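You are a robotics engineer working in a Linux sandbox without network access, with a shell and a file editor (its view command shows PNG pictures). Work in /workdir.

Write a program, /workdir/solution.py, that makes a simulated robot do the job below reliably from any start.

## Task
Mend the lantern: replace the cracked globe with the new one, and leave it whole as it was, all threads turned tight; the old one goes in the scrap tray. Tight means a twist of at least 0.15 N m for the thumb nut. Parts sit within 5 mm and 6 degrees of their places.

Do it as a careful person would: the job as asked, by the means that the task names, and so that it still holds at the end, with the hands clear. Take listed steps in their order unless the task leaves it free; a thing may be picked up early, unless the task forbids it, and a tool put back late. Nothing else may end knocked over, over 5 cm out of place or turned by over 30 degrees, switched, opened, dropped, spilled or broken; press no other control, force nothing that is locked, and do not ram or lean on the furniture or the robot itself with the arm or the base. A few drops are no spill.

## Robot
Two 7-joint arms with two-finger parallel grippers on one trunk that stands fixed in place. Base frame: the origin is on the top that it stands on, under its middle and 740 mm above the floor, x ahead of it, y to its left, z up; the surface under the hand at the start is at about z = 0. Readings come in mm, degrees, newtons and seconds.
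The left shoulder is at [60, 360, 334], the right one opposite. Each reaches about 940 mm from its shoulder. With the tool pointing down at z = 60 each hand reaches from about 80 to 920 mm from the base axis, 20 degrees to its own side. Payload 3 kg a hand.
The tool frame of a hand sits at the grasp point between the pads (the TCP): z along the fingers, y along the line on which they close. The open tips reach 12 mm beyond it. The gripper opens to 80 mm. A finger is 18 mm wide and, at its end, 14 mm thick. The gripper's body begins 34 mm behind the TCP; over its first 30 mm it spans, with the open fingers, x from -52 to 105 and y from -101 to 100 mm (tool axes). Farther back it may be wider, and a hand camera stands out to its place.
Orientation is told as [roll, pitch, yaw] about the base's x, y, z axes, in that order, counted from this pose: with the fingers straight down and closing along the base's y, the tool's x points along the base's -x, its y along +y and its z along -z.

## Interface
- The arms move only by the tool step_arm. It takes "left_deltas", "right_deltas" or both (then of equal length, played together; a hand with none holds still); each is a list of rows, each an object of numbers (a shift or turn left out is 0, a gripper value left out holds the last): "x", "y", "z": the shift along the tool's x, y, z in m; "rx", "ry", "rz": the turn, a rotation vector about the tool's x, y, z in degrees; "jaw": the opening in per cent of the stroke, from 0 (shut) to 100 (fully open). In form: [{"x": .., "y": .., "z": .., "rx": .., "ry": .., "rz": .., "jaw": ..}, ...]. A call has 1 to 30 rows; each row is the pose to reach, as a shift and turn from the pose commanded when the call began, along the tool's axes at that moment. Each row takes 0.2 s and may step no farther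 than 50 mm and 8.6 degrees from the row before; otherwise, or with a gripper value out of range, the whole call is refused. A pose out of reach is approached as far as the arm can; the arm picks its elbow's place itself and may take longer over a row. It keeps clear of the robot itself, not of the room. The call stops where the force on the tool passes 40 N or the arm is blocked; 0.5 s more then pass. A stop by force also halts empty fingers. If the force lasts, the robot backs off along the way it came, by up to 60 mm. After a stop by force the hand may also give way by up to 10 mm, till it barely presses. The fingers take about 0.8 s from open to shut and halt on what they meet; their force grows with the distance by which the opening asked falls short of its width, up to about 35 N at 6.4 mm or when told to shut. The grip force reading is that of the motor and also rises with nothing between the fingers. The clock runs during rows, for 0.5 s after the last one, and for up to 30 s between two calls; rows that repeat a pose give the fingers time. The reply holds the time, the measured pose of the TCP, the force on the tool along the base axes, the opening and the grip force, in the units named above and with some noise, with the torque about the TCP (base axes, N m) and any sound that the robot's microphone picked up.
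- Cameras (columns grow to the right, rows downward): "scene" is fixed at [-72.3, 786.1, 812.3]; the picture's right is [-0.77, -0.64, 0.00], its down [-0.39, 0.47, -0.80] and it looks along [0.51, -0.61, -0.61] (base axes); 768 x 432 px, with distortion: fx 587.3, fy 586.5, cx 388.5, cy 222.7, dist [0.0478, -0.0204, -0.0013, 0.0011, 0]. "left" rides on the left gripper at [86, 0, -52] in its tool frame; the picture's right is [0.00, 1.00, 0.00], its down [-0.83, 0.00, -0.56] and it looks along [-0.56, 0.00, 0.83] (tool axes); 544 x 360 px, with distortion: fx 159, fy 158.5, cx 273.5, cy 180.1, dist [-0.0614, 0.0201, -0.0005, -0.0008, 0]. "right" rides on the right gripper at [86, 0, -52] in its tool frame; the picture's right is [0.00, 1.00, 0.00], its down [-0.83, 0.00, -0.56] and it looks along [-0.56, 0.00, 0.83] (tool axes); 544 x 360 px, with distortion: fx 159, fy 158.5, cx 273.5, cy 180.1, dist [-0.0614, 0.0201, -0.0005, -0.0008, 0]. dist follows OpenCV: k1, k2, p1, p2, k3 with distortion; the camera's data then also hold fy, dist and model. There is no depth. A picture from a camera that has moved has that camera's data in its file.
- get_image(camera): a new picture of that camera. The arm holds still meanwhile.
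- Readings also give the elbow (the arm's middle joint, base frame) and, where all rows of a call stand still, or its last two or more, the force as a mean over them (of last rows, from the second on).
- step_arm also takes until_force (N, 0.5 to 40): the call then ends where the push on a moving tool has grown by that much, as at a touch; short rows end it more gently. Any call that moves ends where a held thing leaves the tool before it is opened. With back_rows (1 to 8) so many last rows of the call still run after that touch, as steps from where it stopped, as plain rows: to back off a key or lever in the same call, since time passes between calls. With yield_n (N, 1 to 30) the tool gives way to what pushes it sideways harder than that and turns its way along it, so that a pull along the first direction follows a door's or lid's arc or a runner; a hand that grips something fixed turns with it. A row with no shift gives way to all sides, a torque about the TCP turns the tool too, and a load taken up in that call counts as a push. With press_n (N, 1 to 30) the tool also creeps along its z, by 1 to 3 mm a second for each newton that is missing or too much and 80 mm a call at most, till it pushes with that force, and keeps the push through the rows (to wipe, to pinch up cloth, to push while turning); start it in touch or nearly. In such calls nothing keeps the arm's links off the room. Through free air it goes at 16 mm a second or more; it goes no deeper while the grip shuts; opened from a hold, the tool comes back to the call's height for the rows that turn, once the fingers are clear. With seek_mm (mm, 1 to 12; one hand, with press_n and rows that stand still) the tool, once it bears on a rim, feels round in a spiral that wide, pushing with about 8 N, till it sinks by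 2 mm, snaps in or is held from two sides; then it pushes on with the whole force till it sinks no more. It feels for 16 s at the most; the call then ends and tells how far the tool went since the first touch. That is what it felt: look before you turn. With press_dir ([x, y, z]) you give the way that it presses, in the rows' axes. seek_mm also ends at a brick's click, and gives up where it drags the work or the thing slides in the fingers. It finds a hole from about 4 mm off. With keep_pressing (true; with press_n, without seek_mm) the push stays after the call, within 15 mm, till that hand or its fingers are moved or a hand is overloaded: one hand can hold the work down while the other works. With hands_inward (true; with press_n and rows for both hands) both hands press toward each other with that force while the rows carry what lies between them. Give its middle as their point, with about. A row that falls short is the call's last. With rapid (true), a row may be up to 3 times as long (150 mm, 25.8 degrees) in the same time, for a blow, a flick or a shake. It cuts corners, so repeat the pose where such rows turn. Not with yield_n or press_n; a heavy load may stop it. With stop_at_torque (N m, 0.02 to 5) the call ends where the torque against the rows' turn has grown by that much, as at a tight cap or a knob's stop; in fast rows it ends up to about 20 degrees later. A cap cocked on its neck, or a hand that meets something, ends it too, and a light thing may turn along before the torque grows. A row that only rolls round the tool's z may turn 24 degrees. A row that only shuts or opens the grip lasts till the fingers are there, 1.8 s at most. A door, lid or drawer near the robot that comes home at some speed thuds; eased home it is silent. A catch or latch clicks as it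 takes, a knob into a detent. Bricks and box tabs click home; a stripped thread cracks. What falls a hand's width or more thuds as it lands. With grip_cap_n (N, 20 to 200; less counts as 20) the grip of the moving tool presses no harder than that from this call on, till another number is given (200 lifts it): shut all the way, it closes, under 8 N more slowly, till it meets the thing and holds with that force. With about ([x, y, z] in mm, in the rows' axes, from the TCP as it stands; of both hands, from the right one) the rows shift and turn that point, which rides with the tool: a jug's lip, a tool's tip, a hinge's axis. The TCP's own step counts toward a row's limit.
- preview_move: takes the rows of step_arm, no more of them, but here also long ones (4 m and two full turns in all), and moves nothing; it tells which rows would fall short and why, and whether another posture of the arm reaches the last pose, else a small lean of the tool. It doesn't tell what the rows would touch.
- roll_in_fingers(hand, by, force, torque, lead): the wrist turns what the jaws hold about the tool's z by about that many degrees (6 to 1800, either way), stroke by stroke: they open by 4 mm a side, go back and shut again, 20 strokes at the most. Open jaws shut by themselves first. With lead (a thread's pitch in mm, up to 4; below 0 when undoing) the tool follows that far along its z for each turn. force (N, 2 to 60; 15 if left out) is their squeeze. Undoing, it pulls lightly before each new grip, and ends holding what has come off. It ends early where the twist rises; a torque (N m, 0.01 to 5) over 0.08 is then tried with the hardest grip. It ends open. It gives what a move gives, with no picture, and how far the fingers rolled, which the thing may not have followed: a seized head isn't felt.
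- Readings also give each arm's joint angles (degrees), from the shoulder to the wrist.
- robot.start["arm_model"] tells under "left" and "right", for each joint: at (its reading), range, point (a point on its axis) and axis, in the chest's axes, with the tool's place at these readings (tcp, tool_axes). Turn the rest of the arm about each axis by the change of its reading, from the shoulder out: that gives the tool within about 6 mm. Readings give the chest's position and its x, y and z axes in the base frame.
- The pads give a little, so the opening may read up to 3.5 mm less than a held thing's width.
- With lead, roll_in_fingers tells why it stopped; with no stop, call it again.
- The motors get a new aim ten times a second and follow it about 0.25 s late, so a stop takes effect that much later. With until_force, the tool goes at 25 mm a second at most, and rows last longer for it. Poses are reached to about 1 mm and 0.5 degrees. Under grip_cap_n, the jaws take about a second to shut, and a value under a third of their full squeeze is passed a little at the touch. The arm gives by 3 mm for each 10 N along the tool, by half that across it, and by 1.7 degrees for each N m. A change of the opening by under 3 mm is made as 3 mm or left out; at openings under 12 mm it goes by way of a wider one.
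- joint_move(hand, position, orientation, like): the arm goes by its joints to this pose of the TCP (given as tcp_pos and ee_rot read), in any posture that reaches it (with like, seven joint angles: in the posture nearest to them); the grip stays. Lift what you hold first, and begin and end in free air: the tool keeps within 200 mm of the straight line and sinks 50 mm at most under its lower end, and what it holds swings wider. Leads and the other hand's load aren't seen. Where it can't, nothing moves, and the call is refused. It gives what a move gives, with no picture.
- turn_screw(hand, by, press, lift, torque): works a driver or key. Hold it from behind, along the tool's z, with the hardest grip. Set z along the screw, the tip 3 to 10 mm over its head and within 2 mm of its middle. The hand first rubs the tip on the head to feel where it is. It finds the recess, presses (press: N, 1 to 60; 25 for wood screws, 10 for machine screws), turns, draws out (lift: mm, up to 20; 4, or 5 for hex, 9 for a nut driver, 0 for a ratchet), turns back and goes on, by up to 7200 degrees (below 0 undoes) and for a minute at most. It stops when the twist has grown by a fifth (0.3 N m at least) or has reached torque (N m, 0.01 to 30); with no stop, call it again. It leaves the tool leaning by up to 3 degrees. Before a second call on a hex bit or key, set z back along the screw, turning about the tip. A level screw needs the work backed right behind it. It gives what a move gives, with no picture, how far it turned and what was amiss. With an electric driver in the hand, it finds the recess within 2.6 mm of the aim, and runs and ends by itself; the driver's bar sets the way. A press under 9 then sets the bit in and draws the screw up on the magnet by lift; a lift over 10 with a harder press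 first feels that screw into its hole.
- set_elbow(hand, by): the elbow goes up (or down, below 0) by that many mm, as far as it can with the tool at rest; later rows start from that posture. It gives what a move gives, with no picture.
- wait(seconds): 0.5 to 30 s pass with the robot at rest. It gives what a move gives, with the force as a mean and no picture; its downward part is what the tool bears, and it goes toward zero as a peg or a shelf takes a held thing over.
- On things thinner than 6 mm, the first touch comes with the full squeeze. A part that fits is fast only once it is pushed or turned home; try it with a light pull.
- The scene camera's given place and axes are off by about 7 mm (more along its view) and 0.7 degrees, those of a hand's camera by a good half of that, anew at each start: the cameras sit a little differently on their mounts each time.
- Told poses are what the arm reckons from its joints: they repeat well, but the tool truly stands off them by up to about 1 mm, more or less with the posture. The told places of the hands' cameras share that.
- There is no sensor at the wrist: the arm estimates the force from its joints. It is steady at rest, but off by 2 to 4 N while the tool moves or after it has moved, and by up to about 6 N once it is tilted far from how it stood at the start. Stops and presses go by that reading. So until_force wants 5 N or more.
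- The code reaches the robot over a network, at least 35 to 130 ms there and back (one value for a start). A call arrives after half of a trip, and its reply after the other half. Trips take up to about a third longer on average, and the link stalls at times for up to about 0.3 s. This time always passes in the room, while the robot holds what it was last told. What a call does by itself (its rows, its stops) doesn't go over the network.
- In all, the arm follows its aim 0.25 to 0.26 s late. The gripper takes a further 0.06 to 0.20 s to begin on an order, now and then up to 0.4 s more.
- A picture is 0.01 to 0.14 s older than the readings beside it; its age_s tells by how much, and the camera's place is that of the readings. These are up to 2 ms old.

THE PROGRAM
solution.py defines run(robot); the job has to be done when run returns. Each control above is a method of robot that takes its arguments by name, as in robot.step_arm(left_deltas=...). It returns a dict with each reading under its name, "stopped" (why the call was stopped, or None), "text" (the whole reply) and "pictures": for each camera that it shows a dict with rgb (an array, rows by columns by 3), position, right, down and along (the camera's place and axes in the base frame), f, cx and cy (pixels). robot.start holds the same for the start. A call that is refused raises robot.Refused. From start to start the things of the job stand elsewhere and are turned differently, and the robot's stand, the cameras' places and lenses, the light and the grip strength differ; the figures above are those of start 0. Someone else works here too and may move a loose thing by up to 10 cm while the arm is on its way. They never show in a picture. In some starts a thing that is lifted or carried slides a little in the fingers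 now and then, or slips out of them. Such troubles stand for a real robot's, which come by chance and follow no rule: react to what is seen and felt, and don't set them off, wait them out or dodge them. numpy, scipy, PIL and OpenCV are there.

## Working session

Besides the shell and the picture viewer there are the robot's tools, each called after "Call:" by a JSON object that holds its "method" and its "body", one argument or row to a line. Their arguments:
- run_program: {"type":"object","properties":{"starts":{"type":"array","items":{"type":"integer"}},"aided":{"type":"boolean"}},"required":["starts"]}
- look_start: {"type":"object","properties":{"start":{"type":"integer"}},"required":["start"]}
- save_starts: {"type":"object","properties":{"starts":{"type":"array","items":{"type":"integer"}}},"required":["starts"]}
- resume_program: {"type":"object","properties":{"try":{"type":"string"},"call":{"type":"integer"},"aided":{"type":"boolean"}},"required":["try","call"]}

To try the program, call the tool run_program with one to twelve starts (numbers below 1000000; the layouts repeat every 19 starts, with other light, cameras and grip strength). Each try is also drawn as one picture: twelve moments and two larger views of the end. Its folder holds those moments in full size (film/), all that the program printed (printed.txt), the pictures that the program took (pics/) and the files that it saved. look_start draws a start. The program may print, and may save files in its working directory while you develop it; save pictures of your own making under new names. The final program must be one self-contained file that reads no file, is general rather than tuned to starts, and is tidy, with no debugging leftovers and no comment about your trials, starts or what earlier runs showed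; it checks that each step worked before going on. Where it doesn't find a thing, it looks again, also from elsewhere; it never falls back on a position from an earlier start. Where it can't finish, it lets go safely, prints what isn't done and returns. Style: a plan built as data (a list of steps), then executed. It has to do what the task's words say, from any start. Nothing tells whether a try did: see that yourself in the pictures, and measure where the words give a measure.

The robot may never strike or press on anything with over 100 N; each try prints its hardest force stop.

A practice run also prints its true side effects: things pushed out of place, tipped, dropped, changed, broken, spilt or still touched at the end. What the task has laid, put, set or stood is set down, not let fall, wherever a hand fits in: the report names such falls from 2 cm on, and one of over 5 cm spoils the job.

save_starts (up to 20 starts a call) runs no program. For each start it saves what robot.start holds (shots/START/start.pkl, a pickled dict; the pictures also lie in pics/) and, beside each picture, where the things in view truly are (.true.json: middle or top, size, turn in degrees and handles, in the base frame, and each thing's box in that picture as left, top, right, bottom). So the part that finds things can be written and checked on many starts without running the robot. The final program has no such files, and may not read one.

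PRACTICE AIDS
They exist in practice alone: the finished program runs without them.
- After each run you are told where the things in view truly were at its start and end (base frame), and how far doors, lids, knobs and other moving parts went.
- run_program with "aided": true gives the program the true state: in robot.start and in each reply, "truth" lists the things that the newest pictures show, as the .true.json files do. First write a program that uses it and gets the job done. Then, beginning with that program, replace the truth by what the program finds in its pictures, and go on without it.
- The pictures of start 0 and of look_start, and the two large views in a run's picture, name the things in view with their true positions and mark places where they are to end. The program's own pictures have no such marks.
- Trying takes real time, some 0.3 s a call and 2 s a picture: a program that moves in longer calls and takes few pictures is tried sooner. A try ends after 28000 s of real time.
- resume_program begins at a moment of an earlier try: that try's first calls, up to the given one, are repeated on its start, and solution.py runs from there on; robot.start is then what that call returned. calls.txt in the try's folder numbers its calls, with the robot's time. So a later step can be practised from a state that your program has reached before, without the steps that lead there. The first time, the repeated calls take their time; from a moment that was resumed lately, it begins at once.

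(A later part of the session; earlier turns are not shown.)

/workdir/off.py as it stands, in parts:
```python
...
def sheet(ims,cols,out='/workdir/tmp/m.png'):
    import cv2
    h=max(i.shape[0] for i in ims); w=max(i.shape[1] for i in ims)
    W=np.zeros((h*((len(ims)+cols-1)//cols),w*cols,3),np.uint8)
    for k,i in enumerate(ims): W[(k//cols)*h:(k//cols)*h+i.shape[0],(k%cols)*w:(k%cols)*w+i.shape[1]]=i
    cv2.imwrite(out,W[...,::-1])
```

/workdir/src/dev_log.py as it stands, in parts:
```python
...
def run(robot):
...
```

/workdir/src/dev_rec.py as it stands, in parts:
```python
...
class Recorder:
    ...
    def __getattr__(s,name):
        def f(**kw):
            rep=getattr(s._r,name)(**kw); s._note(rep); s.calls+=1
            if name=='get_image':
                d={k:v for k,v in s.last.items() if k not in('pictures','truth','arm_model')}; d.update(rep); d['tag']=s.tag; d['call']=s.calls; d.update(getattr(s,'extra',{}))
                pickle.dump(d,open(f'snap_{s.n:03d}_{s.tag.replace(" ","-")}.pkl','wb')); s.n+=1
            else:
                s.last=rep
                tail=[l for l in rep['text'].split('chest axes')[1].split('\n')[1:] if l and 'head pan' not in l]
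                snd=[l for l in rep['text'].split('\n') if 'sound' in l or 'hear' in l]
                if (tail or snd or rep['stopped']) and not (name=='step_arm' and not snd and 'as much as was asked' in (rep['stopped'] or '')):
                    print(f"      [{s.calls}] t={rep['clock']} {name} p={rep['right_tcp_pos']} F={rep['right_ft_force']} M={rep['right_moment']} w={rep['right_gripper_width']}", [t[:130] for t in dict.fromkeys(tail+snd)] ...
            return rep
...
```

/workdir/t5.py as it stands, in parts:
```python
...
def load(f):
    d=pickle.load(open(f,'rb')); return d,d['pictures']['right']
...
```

```bash
cd /workdir; cut -c1-220 runs/014_start109/log.txt | head -22; echo; grep -A14 "set the thumb nut on" runs/014_start108/log.txt | cut -c1-220; grep -A16 "turn the thumb nut tight$" runs/014_start108/log.txt | cut -c1-220
```

```text
move the left arm out of the way
find the lantern, the new globe and the scrap tray
   mount [ 1.5 -0.1 -5.1  0.2 -0.3 -0.3] [286.9 168.5   0. ] true c=[286.0, 169.0, 255.0] tilt 0 yaw -89.0
   spots new globe [[480.0, -75.0], [435.0, -80.0], [130.0, -455.0], [460.0, -120.0]] true c=[457.0, -72.0, 41.0] tilt 0 yaw -90.0
   [26|10] lie new globe near [480. -75.] c=[458.4 -71.6  40.9] lean 0 az 0 score 0.55 true c=[457.0, -72.0, 41.0] tilt 0 yaw -90.0
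unscrew the thumb nut and set it aside
   [29] reach [286.9 168.5 262.7 330.    0. ] room 0.79 q [ 67.   3.  -1. 105.   0.  72. -83.]
   [33|13] rod thumb nut [286.9 168.5] h 248.3 score 0.54 true c=[286.0, 169.0, 255.0] tilt 0 yaw -89.0
      [40] t=131.5 roll_in_fingers p=[286.1, 169.1, 264.8] F=[1.9, -1.4, 0.9] M=[-0.04, 0.19, 0.05] w=38.2 ['fingers rolled: -830.0', 'strokes: 6']
      [41] t=205.3 roll_in_fingers p=[285.9, 168.2, 267.9] F=[0.8, -0.2, 2.2] M=[-0.12, 0.09, 0.15] w=38.2 ['fingers rolled: -900.0', 'strokes: 6']
      [42] t=250.2 roll_in_fingers p=[285.3, 168.6, 274.6] F=[1.3, -0.7, 0.7] M=[0.11, 0.03, 0.15] w=24.2 ['fingers rolled: -570.0', 'strokes: 4', 'stopped: it has come off its thread and is still held']
   [44] carry to [460. 105.   0.] room 0.68 az 110->-160 tilt 0->0 level 0
      [46] t=260.5 step_arm p=[427.0, 117.0, 303.1] F=[0.3, -0.2, 1.8] M=[-0.06, -0.03, 0.06] w=0.0 ['heard: thud', 'stopped in row 8 (right hand): the held thing left the tool; the commanded pose is now the measured one
  trouble: it slipped out of the fingers
   spots thumb nut [[320.0, 235.0], [685.0, -495.0]] true c=[318.0, 234.0, 12.0] tilt 90 yaw 177.0
   [67|21] lie thumb nut near [320. 235.] c=[319.1 237.3   7. ] lean 180 az 0 score 0.35 true c=[318.0, 234.0, 12.0] tilt 90 yaw 177.0
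   [70] reach [319.1 237.3  16.2  15.  -25. ] room -1.47 q [  72.   41.  -26.   50.   33.  112. -139.]
  trouble: there is no room for the arm
   [83] reach [319.1 237.3  16.2  15.  -25. ] room -1.47 q [  72.   41.  -26.   50.   33.  112. -139.]
  trouble: there is no room for the arm
   [95] reach [319.1 237.3  16.2  15.  -25. ] room -1.47 q [  72.   41.  -26.   50.   33.  112. -139.]
  trouble: there is no room for the arm

set the thumb nut on its thread
   [269] reach [284.7 196.4  14.5 300.    0. ] room 1.00 q [ 71.   7.  -3. 100.   0.  73. -52.]
   [273|65] lie thumb nut near [284.7 196.4] c=[285. 196.   7.] lean 0 az 0 score 0.57 true c=[285.0, 195.0, 7.0] tilt 0 yaw 102.0
   [281] carry to [459.7 138.1 254.3] room 1.00 az -60->-90 tilt 0->0 level 0
   [288] down [459.7 138.1 254.3] high 0.7 F [ 1.1 -0.9  0.4]
   [291|67] rod thumb nut [459.7 138. ] h 254.1 score 0.51 true c=[460.0, 137.0, 261.0] tilt 0 yaw 73.0
turn the thumb nut tight
   [294] reach [459.7 138.  268.8 315.    0. ] room 1.00 q [ 52.  14.  -1.  90.   0.  76. -84.]
   [298|70] rod thumb nut [459.8 138. ] h 254.1 score 0.25 true c=[460.0, 137.0, 261.0] tilt 0 yaw 73.0
  trouble: the thumb nut is not on the lantern
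   [317|78] rod thumb nut [459.6 138.1] h 254.3 score 0.64 true c=[460.0, 137.0, 261.0] tilt 0 yaw 73.0
   [320|79] missing ['scrap tray']
  trouble: the scrap tray is not where it was
   [333] reach [459.5 138.2 268.8 315.    0. ] room 1.00 q [ 52.  14.  -1.  90.   0.  76. -84.]
   [337|87] rod thumb nut [459.6 138.2] h 254.1 score 0.25 true c=[460.0, 137.0, 261.0] tilt 0 yaw 73.0
turn the thumb nut tight
   [294] reach [459.7 138.  268.8 315.    0. ] room 1.00 q [ 52.  14.  -1.  90.   0.  76. -84.]
   [298|70] rod thumb nut [459.8 138. ] h 254.1 score 0.25 true c=[460.0, 137.0, 261.0] tilt 0 yaw 73.0
  trouble: the thumb nut is not on the lantern
   [317|78] rod thumb nut [459.6 138.1] h 254.3 score 0.64 true c=[460.0, 137.0, 261.0] tilt 0 yaw 73.0
   [320|79] missing ['scrap tray']
  trouble: the scrap tray is not where it was
   [333] reach [459.5 138.2 268.8 315.    0. ] room 1.00 q [ 52.  14.  -1.  90.   0.  76. -84.]
   [337|87] rod thumb nut [459.6 138.2] h 254.1 score 0.25 true c=[460.0, 137.0, 261.0] tilt 0 yaw 73.0
  trouble: the thumb nut is not on the lantern
   [349|92] missing ['scrap tray']
   [356|95] rod thumb nut [459.5 138.1] h 254.3 score 0.64 true c=[460.0, 137.0, 261.0] tilt 0 yaw 73.0
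   [359] reach [459.5 138.1 268.8 315.    0. ] room 1.00 q [ 52.  14.  -1.  90.   0.  76. -84.]
   [363|98] rod thumb nut [459.6 138.2] h 254.1 score 0.25 true c=[460.0, 137.0, 261.0] tilt 0 yaw 73.0
  trouble: the thumb nut is not on the lantern
   [375|103] missing ['scrap tray']
   [375|103] missing ['scrap tray']
```

```bash
cd /workdir; cat > show.py <<'E'
"""show.py cols scale run:idx[:l,t,r,b] ..."""
from off import *
import cv2
cols,sc=int(sys.argv[1]),float(sys.argv[2]); ims=[]
for a in sys.argv[3:]:
    run,idx,*c=a.split(':')
    for i in idx.split(','):
        d=pickle.load(open(glob.glob(f'/workdir/runs/{run}/snap_{int(i):03d}_*')[0],'rb')); im=d['pictures']['right']['rgb']
        if c: l,t,r,b=map(int,c[0].split(',')); im=im[t:b,l:r]
        im=cv2.resize(im,None,fx=sc,fy=sc,interpolation=cv2.INTER_CUBIC); cv2.putText(im,f"{run[4:]} {i} {d['tag']}",(3,14),0,0.45,(255,0,255),1); ims.append(im)
sheet(ims,cols)
E
python3 show.py 3 0.95 014_start103:54,58,108 014_start109:19,20,21
```

```text
(no output)
```

View /workdir/tmp/m.png

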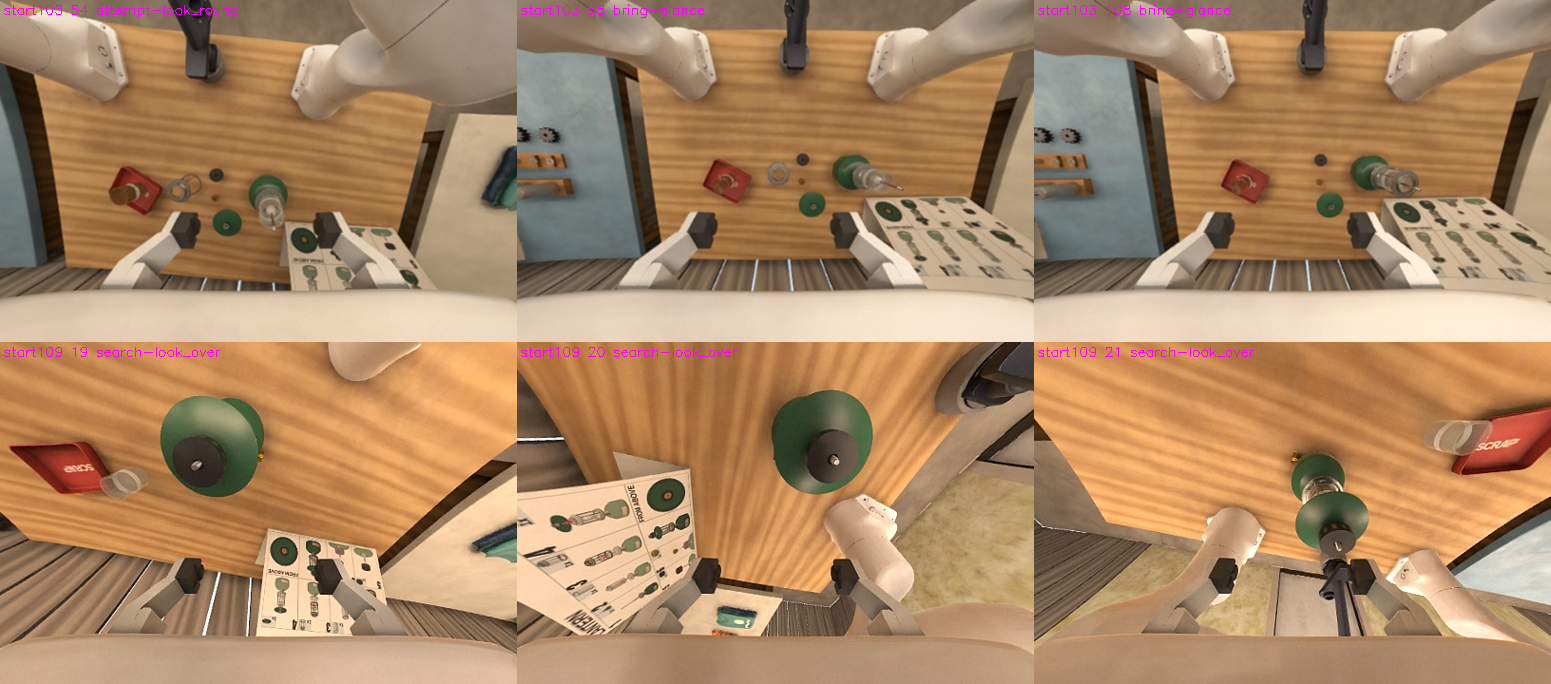

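```bash
cd /workdir; for s in 102 104 106 112; do echo "== $s"; grep -v "missing \['scrap\|lantern seen\|roll_in\|not in sight" runs/014_start$s/log.txt | grep -B3 -A9 "slipped out" | cut -c1-170; done; grep -H "hold off\|SLID" runs/014*/log.txt | grep -v start103 | cut -c10-120
```

```text
== 102
   [123] carry to [ 470. -340.    0.] room 1.00 az 15->-105 tilt 65->65 level 65
   [125|32] SLID [2.1 0.2 3.7] level 65
      [126] t=381.4 step_arm p=[471.7, -337.0, 136.6] F=[5.5, 3.3, 3.3] M=[0.04, 0.21, -0.44] w=7.8 ['stopped in row 15 (right hand): the held thing left the tool; the co
  trouble: it slipped out of the fingers
   spots globe guard [[470.0, -350.0], [465.0, -395.0], [515.0, -360.0], [670.0, -505.0]] true c=[469.0, -346.0, 49.0] tilt 0 yaw 179.0
   [147|40] lie globe guard near [ 470. -350.] c=[ 468.4 -347.6   48.7] lean 0 az 0 score 0.77 true c=[469.0, -346.0, 49.0] tilt 0 yaw 179.0
   [150] reach [ 468.4 -347.6  101.5  255.    65. ] room 1.00 q [ 33.   3.  -2. 114. -43. 113. -43.]
   [154|43] lie globe guard near [ 468.4 -347.6] c=[ 468.7 -347.7   48.8] lean 0 az 0 score 0.73 true c=[469.0, -346.0, 49.0] tilt 0 yaw 179.0
   [162] carry to [ 470. -330.    0.] room 1.00 az -105->-105 tilt 65->65 level 65
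   [171] down [ 470. -330.    0.] high 0.2 F [4.8 4.1 4.1]
   [174|46] lie globe guard near [ 470. -330.] c=[ 470.3 -330.1   48.8] lean 0 az 0 score 0.73 true c=[471.0, -329.0, 49.0] tilt 0 yaw 179.0
put the cracked globe into the scrap tray
   [177] reach [338.4 175.9 191.2  15.   65. ] room 0.82 q [ 83.  -8.  -3. 131. -80.  57. -66.]
== 104
   [192] reach [ 444.7 -171.3  101.6  165.    65. ] room 1.00 q [  8.  23.   1.  84.  29. 132.  31.]
   [196|49] lie globe guard near [ 444.7 -171.3] c=[ 444.8 -171.3   48.8] lean 0 az 0 score 0.80 true c=[445.0, -170.0, 49.0] tilt 0 yaw -62.0
      [204] t=500.4 step_arm p=[445.1, -171.8, 149.7] F=[1.8, -2.5, -2.2] M=[0.15, 0.53, 0.12] w=25.9 ['stopped in row 10 (right hand): the held thing left the tool; the 
  trouble: it slipped out of the fingers
   spots globe guard [[385.0, -245.0], [415.0, -195.0], [770.0, 250.0], [45.0, 600.0]] true c=[405.0, -222.0, 37.0] tilt 90 yaw -37.0
   [225|57] lie globe guard near [ 385. -245.] c=[ 406.8 -220.4   36.5] lean 90 az -127 score 0.51 true c=[405.0, -222.0, 37.0] tilt 90 yaw -37.0
   [228|58] missing ['globe guard']
  trouble: the globe guard is not where it was
   spots globe guard [[380.0, -245.0], [410.0, -205.0], [150.0, -445.0], [530.0, -25.0]] true c=[405.0, -222.0, 37.0] tilt 90 yaw -37.0
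   [246|66] lie globe guard near [ 380. -245.] c=[ 406.9 -220.8   36.5] lean 90 az -127 score 0.52 true c=[405.0, -222.0, 37.0] tilt 90 yaw -37.0
   [249|67] missing ['globe guard']
  trouble: the globe guard is not where it was
   spots globe guard [[380.0, -245.0], [425.0, -190.0], [150.0, -440.0], [380.0, -200.0]] true c=[405.0, -222.0, 37.0] tilt 90 yaw -37.0
== 106
   [260] reach [310.4 150.5  14.5 225.    0. ] room 1.00 q [ 71.   1.  -8. 107.   0.  72.  19.]
   [264|65] lie vent cap near [310.4 150.5] c=[310.6 150.9   8.5] lean 0 az 0 score 0.64 true c=[311.0, 150.0, 9.0] tilt 0 yaw -101.0
      [272] t=610.6 step_arm p=[310.1, 150.8, 109.7] F=[-0.6, -1.2, -0.8] M=[0.13, -0.09, -0.12] w=22.4 ['stopped in row 19 (right hand): the held thing left the tool; th
  trouble: it slipped out of the fingers
   spots vent cap [[305.0, 150.0], [560.0, 400.0], [30.0, 635.0], [35.0, 585.0]] true c=[305.0, 147.0, 9.0] tilt 0 yaw -101.0
   [293|73] lie vent cap near [305. 150.] c=[304.9 147.8   8.5] lean 0 az 0 score 0.74 true c=[305.0, 147.0, 9.0] tilt 0 yaw -101.0
   [296] reach [304.9 147.8  14.5 330.    0. ] room 1.00 q [ 65.   1.  -0. 108.   0.  72. -86.]
   [300|76] lie vent cap near [304.9 147.8] c=[305.9 152.    8.5] lean 0 az 0 score 0.66 true c=[307.0, 156.0, 9.0] tilt 0 yaw -102.0
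  trouble: the fingers did not close on the vent cap
   [341|91] missing ['vent cap']
   spots vent cap [[325.0, 235.0], [560.0, 400.0], [30.0, 635.0], [35.0, 585.0]] true c=[325.0, 233.0, 9.0] tilt 0 yaw -96.0
   [348|94] lie vent cap near [325. 235.] c=[324.9 234.6   8.5] lean 0 az 0 score 0.74 true c=[325.0, 233.0, 9.0] tilt 0 yaw -96.0
   [351] reach [324.9 234.6  14.5 195.    0. ] room 1.00 q [68. 17. -2. 86.  1. 77. 51.]
== 112
   [256|56] hold off [ 0.8 -0.3  4.7] tilt 0
   [263] down [206.6 128.3 118. ] high 4.6 F [-0.6 -0.6  2.7]
      [264] t=590.6 step_arm p=[206.5, 127.1, 268.7] F=[-2.0, -0.7, 1.0] M=[0.2, -0.32, -0.18] w=7.5 ['stopped in row 10 (right hand): the held thing left the tool; the c
  trouble: it slipped out of the fingers
   [285|64] rod globe guard [205.8 129.8] h 117.7 score 0.62 true c=[205.0, 131.0, 167.0] tilt 0 yaw -66.0
   [288] reach [205.8 129.8 219.5 165.   65. ] room 1.00 q [ 47.   8.  -1. 109.  54. 102.  53.]
   [292|67] rod globe guard [206.1 129.7] h 118.3 score 0.65 true c=[205.0, 131.0, 167.0] tilt 0 yaw -66.0
   [297] carry to [206.1 129.7 118. ] room 1.00 az 165->165 tilt 65->65 level 65
   [303] down [206.1 129.7 118. ] high -0.3 F [-1.   0.4  3.1]
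   [306|70] rod globe guard [206.3 129. ] h 118.2 score 0.67 true c=[205.0, 130.0, 167.0] tilt 0 yaw -66.0
put the shade back
   [309] reach [ 425.9 -110.5   25.6  225.     0. ] room 0.97 q [ 34. -21.   0. 130.   0.  70. -11.]
   [313|73] lie lantern shade near [ 425.9 -110.5] c=[ 425.2 -110.7   12. ] lean 0 az 0 score 0.70 true c=[425.0, -109.0, 12.0] tilt 0 yaw -98.0
start102/log.txt:   [125|32] SLID [2.1 0.2 3.7] level 65
start104/log.txt:   [324|97] hold off [1.4 0.  1.9] tilt 7
start104/log.txt:   [326|98] hold off [ 1.2 -0.6  2.3] tilt 7
start111/log.txt:   [175|64] hold off [-0.6  2.9 -1.3] tilt 0
start112/log.txt:   [128|32] hold off [ 1.3 -2.8 -0.3] tilt 1
start112/log.txt:   [130|33] hold off [ 1.1 -3.1  0.5] tilt 1
start112/log.txt:   [158|39] hold off [ 2.6 -0.2 -0. ] tilt 0
start112/log.txt:   [181|44] hold off [ 0.6 -2.8  0.6] tilt 1
start112/log.txt:   [183|45] hold off [ 0.8 -2.6  0.6] tilt 0
start112/log.txt:   [209|50] hold off [1.5 0.2 5.3] tilt 0
start112/log.txt:   [211|51] hold off [ 1.4 -0.4  4.1] tilt 1
start112/log.txt:   [220|52] hold off [1.4 0.1 4.5] tilt 1
start112/log.txt:   [229|53] hold off [ 1.7 -0.2  5. ] tilt 0
start112/log.txt:   [238|54] hold off [ 1.4 -0.4  5.1] tilt 0
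start112/log.txt:   [247|55] hold off [1.3 0.  4.8] tilt 0
start112/log.txt:   [256|56] hold off [ 0.8 -0.3  4.7] tilt 0
```

```bash
cd /workdir; grep -h "grip globe guard" runs/010_start10[1-7]/log.txt | cut -c1-150; ls runs/014_start105 | grep -n "watch" | head -30 | tr '\n' ' '; python3 show.py 4 2.6 014_start103:90,92,99:200,170,345,310 014_start102:32:200,170,345,310 014_start112:32,50:200,170,345,310 014_start104:97:200,170,345,310 010_start101:35:200,170,345,310
```

```text
   [120] grip globe guard [381.0, 106.0, 167.0] yaw -109.0 tilt 0 | tcp [380.9 105.9 218.9] w 47.6
   [209] grip globe guard [580.0, -20.0, 49.0] yaw -139.0 tilt 0 | tcp [580.2 -19.9 101.4] w 47.3
   [120] grip globe guard [491.0, 179.0, 167.0] yaw -101.0 tilt 0 | tcp [491.9 178.4 219.2] w 47.4
   [208] grip globe guard [379.0, 0.0, 49.0] yaw -72.0 tilt 0 | tcp [379.3   0.2 101. ] w 47.4
   [120] grip globe guard [220.0, 216.0, 167.0] yaw -124.0 tilt 0 | tcp [221.8 215.6 220. ] w 47.5
   [209] grip globe guard [560.0, -19.0, 49.0] yaw 176.0 tilt 0 | tcp [559.9 -19.7 101.3] w 47.2
21:snap_014__watch2-watch_hold.pkl 22:snap_015__watch2-watch_hold.pkl 27:snap_020__watch2-watch_hold.pkl 28:snap_021__watch2-watch_hold.pkl 33:snap_026__watch2-watch_hold.pkl 34:snap_027__watch2-watch_hold.pkl 39:snap_032__watch2-watch_hold.pkl 40:snap_033__watch2-watch_hold.pkl 45:snap_038__watch2-watch_hold.pkl 46:snap_039__watch2-watch_hold.pkl 51:snap_044__watch2-watch_hold.pkl 52:snap_045__watch2-watch_hold.pkl 57:snap_050__watch2-watch_hold.pkl 58:snap_051__watch2-watch_hold.pkl 63:snap_056__watch2-watch_hold.pkl 68:snap_061__watch2-watch_hold.pkl 73:snap_066__watch2-watch_hold.pkl 
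```

View /workdir/tmp/m.png

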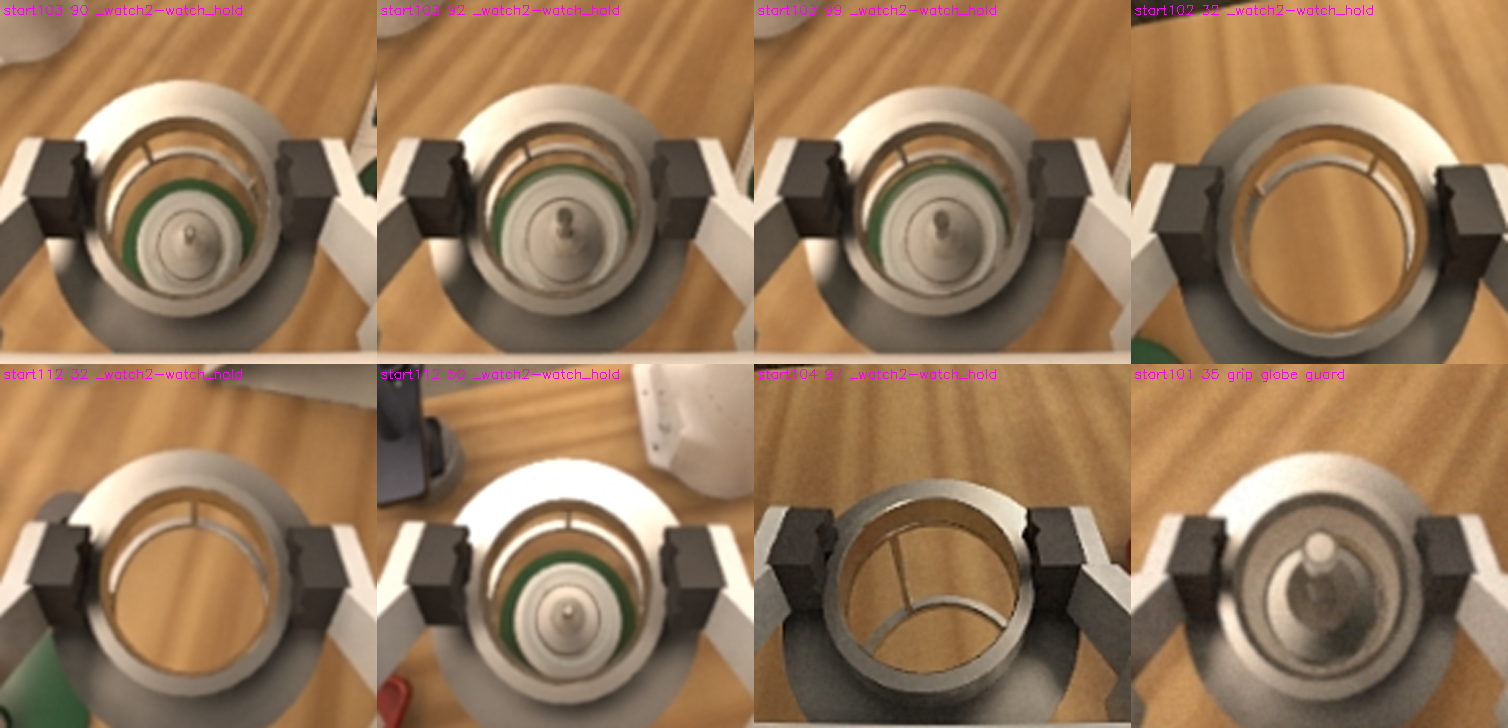

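```bash
cd /workdir; ls; wc -l src/*; cat mk.sh; cat src/a_head.py src/b_arm.py
```

```text
__pycache__
cam.py
e1.py
e2.py
e3.py
e4.py
e5.py
kin.py
lib0.py
mk.sh
mont.py
off.py
pics
runs
shots
show.py
solution.py
src
start0
t1.py
t10.py
t11.py
t12.py
t13.py
t14.py
t15.py
t16.py
t17.py
t18.py
t19.py
t2.py
t20.py
t21.py
t3.py
t4.py
t5.py
t6.py
t7.py
t8.py
t9.py
tmp
   27 src/a_head.py
  237 src/b_arm.py
  152 src/c_parts.py
  177 src/d_plan.py
    6 src/dev_base.py
   49 src/dev_log.py
   24 src/dev_rec.py
  178 src/e_view.py
  224 src/f_world.py
  387 src/g_job.py
  110 src/x_aided.py
   10 src/x_look.py
    7 src/x_survey.py
 1588 total
#!/bin/sh
cd /workdir/src; cat a_head.py b_arm.py c_parts.py e_view.py f_world.py d_plan.py g_job.py > ../tmp/final.py
if [ "$1" = dev ]; then cat ../tmp/final.py dev_rec.py dev_log.py $2 > ../solution.py; else cp ../tmp/final.py ../solution.py; fi
python3 -m py_compile ../solution.py; wc -l ../solution.py
"""Mend the lantern: take it apart, scrap the cracked globe, fit the new one, build it up again.

The right arm does the work and finds everything with its own camera. Lengths are in mm, angles in
degrees, places in the base frame. A hand pose is [x, y, z, azimuth, tilt]: the camera's side of the
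hand faces the azimuth, and the fingers lean that way from straight down by the tilt.
"""
from contextlib import suppress
from dataclasses import dataclass, replace
from itertools import cycle, product

import cv2
import numpy as np
from scipy import ndimage
from scipy.spatial.transform import Rotation

UP = np.array([0.0, 0.0, 1.0])
FINGERS_DOWN = np.diag([-1.0, 1.0, -1.0])


class Trouble(Exception):
    """A step did not work out."""


class Slipped(Trouble):
    """The part is no longer in the fingers."""


# ---------------------------------------------------------------- poses and the arm's model

def wrap(angle):
    return (angle + 180.0) % 360.0 - 180.0


def unit(v):
    return v / np.maximum(np.linalg.norm(v, axis=-1, keepdims=True), 1e-9)


def grid(*spans):
    return np.stack(np.meshgrid(*spans, indexing="ij"), -1).astype(float)


def heading(angle):
    return np.array([np.cos(np.radians(angle)), np.sin(np.radians(angle)), 0.0])


def bearing(v):
    return float(np.degrees(np.arctan2(v[1], v[0])))


def apart(a, b):
    """Distance as seen from above."""
    return np.hypot(a[..., 0] - b[..., 0], a[..., 1] - b[..., 1])


def tool_axes(azimuth, tilt):
    """The tool's axes as columns, for one hand pose or an array of them."""
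    a, t = np.broadcast_arrays(np.radians(azimuth), np.radians(tilt))
    x = np.stack([np.cos(t) * np.cos(a), np.cos(t) * np.sin(a), np.sin(t)], -1)
    z = np.stack([np.sin(t) * np.cos(a), np.sin(t) * np.sin(a), -np.cos(t)], -1)
    return np.stack([x, np.cross(z, x), z], -1)


def make_pose(point, azimuth, tilt):
    shape = np.broadcast_shapes(np.shape(point)[:-1], np.shape(azimuth), np.shape(tilt))
    pose = np.empty(shape + (5,))
    pose[..., :3], pose[..., 3], pose[..., 4] = point, azimuth, tilt
    return pose


def drawn_back(pose, by):
    """The pose moved backward along the fingers."""
    return make_pose(pose[..., :3] - by * tool_axes(pose[..., 3], pose[..., 4])[..., 2], pose[..., 3], pose[..., 4])


def at_height(pose, z):
    pose = np.array(pose, float)
    pose[..., 2] = z
    return pose


def raised(pose, by):
    return at_height(pose, pose[..., 2] + by)


class Chain:
    """Kinematics of one arm, for many postures at once."""

    # Spheres round the hand and wrist, in the tool frame: x, y, z, radius.
    HAND = np.array([[0, y, -64, 33] for y in (-72, -36, 0, 36, 72)]
                    + [[-34, 0, -50, 20], [90, 0, -64, 24], [55, 0, -85, 18],
                       [0, 0, -115, 48], [0, -55, -125, 36], [0, 0, -165, 50], [0, 0, -210, 54]], float)

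    def __init__(self, start, hand):
        model = start["arm_model"][hand]
        chest, origin = np.array(start["chest axes"], float).T, np.array(start["chest position"], float)
        self.at, self.range = np.array(model["at"], float), np.array(model["range"], float)
        self.points = np.array(model["point"]) @ chest.T + origin
        self.axes = unit(np.array(model["axis"]) @ chest.T)
        self.tcp = chest @ model["tcp"] + origin
        self.tool = Rotation.from_matrix(chest @ np.array(model["tool_axes"]).T).as_matrix()
        self.shoulder = self.points[0]
        self.cross = np.cross(np.eye(3), self.axes[:, None])

    def forward(self, q):
        """TCP, tool axes, joint points and joint axes for postures q (n by 7)."""
        angle = np.radians(q - self.at)[..., None, None]
        turns = np.eye(3) + np.sin(angle) * self.cross + (1 - np.cos(angle)) * (self.cross @ self.cross)
        rot, shift = np.eye(3)[None], np.zeros((len(q), 3))
        points, axes = np.empty((2, len(q), 7, 3))
        for j in range(7):
            points[:, j], axes[:, j] = rot @ self.points[j] + shift, rot @ self.axes[j]
            rot = rot @ turns[:, j]
            shift = points[:, j] - rot @ self.points[j]
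        return rot @ self.tcp + shift, rot @ self.tool, points, axes

    def reach(self, q, poses, rounds):
        """Postures for the poses by least joint motion, as the arm finds them, and the miss in mm."""
        goal = tool_axes(poses[..., 3], poses[..., 4])
        for _ in range(rounds):
            tcp, tool, points, axes = self.forward(q)
            turn = Rotation.from_matrix(goal @ tool.transpose(0, 2, 1)).as_rotvec()
            error = np.concatenate([(poses[..., :3] - tcp) / 1000, turn], 1)
            jac = np.concatenate([np.cross(axes, tcp[:, None] - points) / 1000, axes], 2)
            step = jac @ np.linalg.solve(jac.transpose(0, 2, 1) @ jac + 1e-5 * np.eye(6), error[..., None])
            step = np.degrees(step[..., 0])
            q = q + step * np.minimum(1, 20 / np.abs(step).max(1).clip(1e-9))[:, None]
            q = q.clip(self.range[:, 0], self.range[:, 1])
        return q, 1000 * np.linalg.norm(error * [1, 1, 1, 0.2, 0.2, 0.2], axis=1)

    def postures(self, poses):
        """Elbow-up postures for each pose: (index of the pose, joint angles)."""
        seeds = np.array([[-swing * 0.7, 30, swing, 110, wrist, 70, roll] for swing in (-45, 0, 45)
                          for wrist, roll in ((0, -90), (0, 30), (70, 30), (-70, -30))], float)
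        index = np.repeat(np.arange(len(poses)), len(seeds))
        q = np.tile(seeds, (len(poses), 1))
        away = poses[index, :2] - self.shoulder[:2]
        q[:, 0] += np.degrees(np.arctan2(away[:, 1], away[:, 0])) * self.axes[0, 2]
        q, miss = self.reach(q, poses[index], 22)
        good = (miss < 0.5) & (self.margin(q) > 8) & (np.abs(q[:, 2]) < 85)
        index, q = index[good], q[good]
        _, first = np.unique(np.column_stack([index, np.round(q[:, [2, 4, 6]] / 30)]), axis=0, return_index=True)
        return index[first], q[first]

    def margin(self, q):
        return np.minimum(q - self.range[:, 0], self.range[:, 1] - q).min(-1)

    def spheres(self, q, opening):
        """Centres and radii of spheres that cover the hand and, the last nine, the forearm."""
        tcp, tool, points, axes = self.forward(q)
        fingers = [[0, side * (opening / 2 + out), z, radius] for side in (-1, 1)
                   for out, z, radius in ((7, 3, 9), (16, -18, 12))]
        hand = np.vstack([self.HAND, fingers])
        wrist, along, pin = points[:, 4], axes[:, 4], axes[:, 5]
        arm = [(wrist - 25 * pin, 56), (wrist + 25 * pin, 56), (wrist + 75 * pin, 56),
               (wrist - 90 * along + 85 * pin, 42), (wrist - 170 * along + 55 * pin, 48),
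               (wrist - 240 * along, 62), (wrist - 320 * along, 64),
               (points[:, 3] + 55 * axes[:, 3], 64), (points[:, 3] - 55 * axes[:, 3], 64)]
        centres = tcp[:, None] + hand[:, :3] @ tool.transpose(0, 2, 1)
        return (np.concatenate([centres, np.stack([c for c, _ in arm], 1)], 1),
                np.concatenate([hand[:, 3], [r for _, r in arm]]))


class Arm:
    """Moves one arm and keeps its latest readings."""

    def __init__(self, robot, hand):
        self.robot, self.hand, self.reply = robot, hand, robot.start
        self.chain = Chain(robot.start, hand)

    def read(self, name):
        return np.array(self.reply[f"{self.hand}_{name}"], float)

    @property
    def joints(self):
        return self.read("joint angles")

    @property
    def width(self):
        return float(self.read("gripper_width"))

    @property
    def tcp(self):
        return self.read("tcp_pos")

    @property
    def axes(self):
        return Rotation.from_euler("xyz", self.read("ee_rot"), degrees=True).as_matrix() @ FINGERS_DOWN

    @property
    def pose(self):
        axes = self.axes
        facing = np.cross(UP, axes[:, 1])
        return make_pose(self.tcp, bearing(facing), np.degrees(np.arctan2(axes[:, 2] @ unit(facing), -axes[2, 2])))

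    def call(self, name, **arguments):
        try:
            self.reply = getattr(self.robot, name)(**arguments)
        except self.robot.Refused as refusal:
            raise Trouble(f"{name} was refused: {refusal}") from refusal
        if "left the tool" in (self.reply["stopped"] or ""):
            raise Slipped("it slipped out of the fingers")
        return self.reply["stopped"]

    def rows(self, rows, **options):
        return self.call("step_arm", **{f"{self.hand}_deltas": rows}, **options)

    def try_move(self, *poses, step=30.0, opening=None, **options):
        """Go straight from pose to pose, at most `step` a row. Returns why it stopped, or None.

        The turn to the first pose takes the shorter way round; later ones are taken as written.
        """
        way = np.array(poses, float)
        last = self.pose
        last[3] = way[0, 3] - wrap(way[0, 3] - last[3])
        path = []
        for k, pose in enumerate(way):
            span = pose - last
            if k < len(way) - 1 and np.abs(span).max() < 1.5:
                continue
            count = int(np.ceil(max(np.linalg.norm(span[:3]) / step, np.linalg.norm(span[3:]) / 7.0, 1)))
            path += [last + span * n / count for n in range(1, count + 1)]
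            last = pose
        while path:
            tcp, axes, rows, first = self.tcp, self.axes, [], path[0]
            while path and len(rows) < 30 and np.abs(path[0] - first)[3:].sum() < 160:
                pose = path.pop(0)
                turn = Rotation.from_matrix(axes.T @ tool_axes(*pose[3:])).as_rotvec(degrees=True)
                values = [*(axes.T @ (pose[:3] - tcp) / 1000), *turn]
                rows.append(dict(zip(("x", "y", "z", "rx", "ry", "rz"), map(float, values))))
                if opening is not None:
                    rows[-1]["jaw"] = opening / 0.8
            stopped = self.rows(rows, **options)
            if stopped:
                return stopped
            if np.linalg.norm(self.tcp - pose[:3]) > 5 or np.abs(wrap(self.pose - pose)[3:]).max() > 3:
                return "it fell short"
        return None

    def move(self, *poses, **options):
        stopped = self.try_move(*poses, **options)
        if stopped:
            raise Trouble(f"the {self.hand} arm did not get there: {stopped}")

    def settle(self, pose, within=0.3):
        """Correct the pose until it is met closely."""
        for _ in range(4):
            turn = Rotation.from_matrix(self.axes.T @ tool_axes(*pose[3:])).magnitude()
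            if np.linalg.norm(self.tcp - pose[:3]) < within and np.degrees(turn) < within:
                break
            self.move(pose)

    def jaws(self, opening):
        self.rows([{"jaw": opening / 0.8}])

    def swing_to(self, q):
        """Go by the joints to this posture."""
        tcp, tool, _, _ = self.chain.forward(q[None])
        angles = Rotation.from_matrix(tool[0] @ FINGERS_DOWN).as_euler("xyz", degrees=True)
        stopped = self.call("joint_move", hand=self.hand, position=tcp[0].tolist(),
                            orientation=angles.tolist(), like=q.tolist())
        if stopped:
            raise Trouble(f"the {self.hand} arm did not get there: {stopped}")
```

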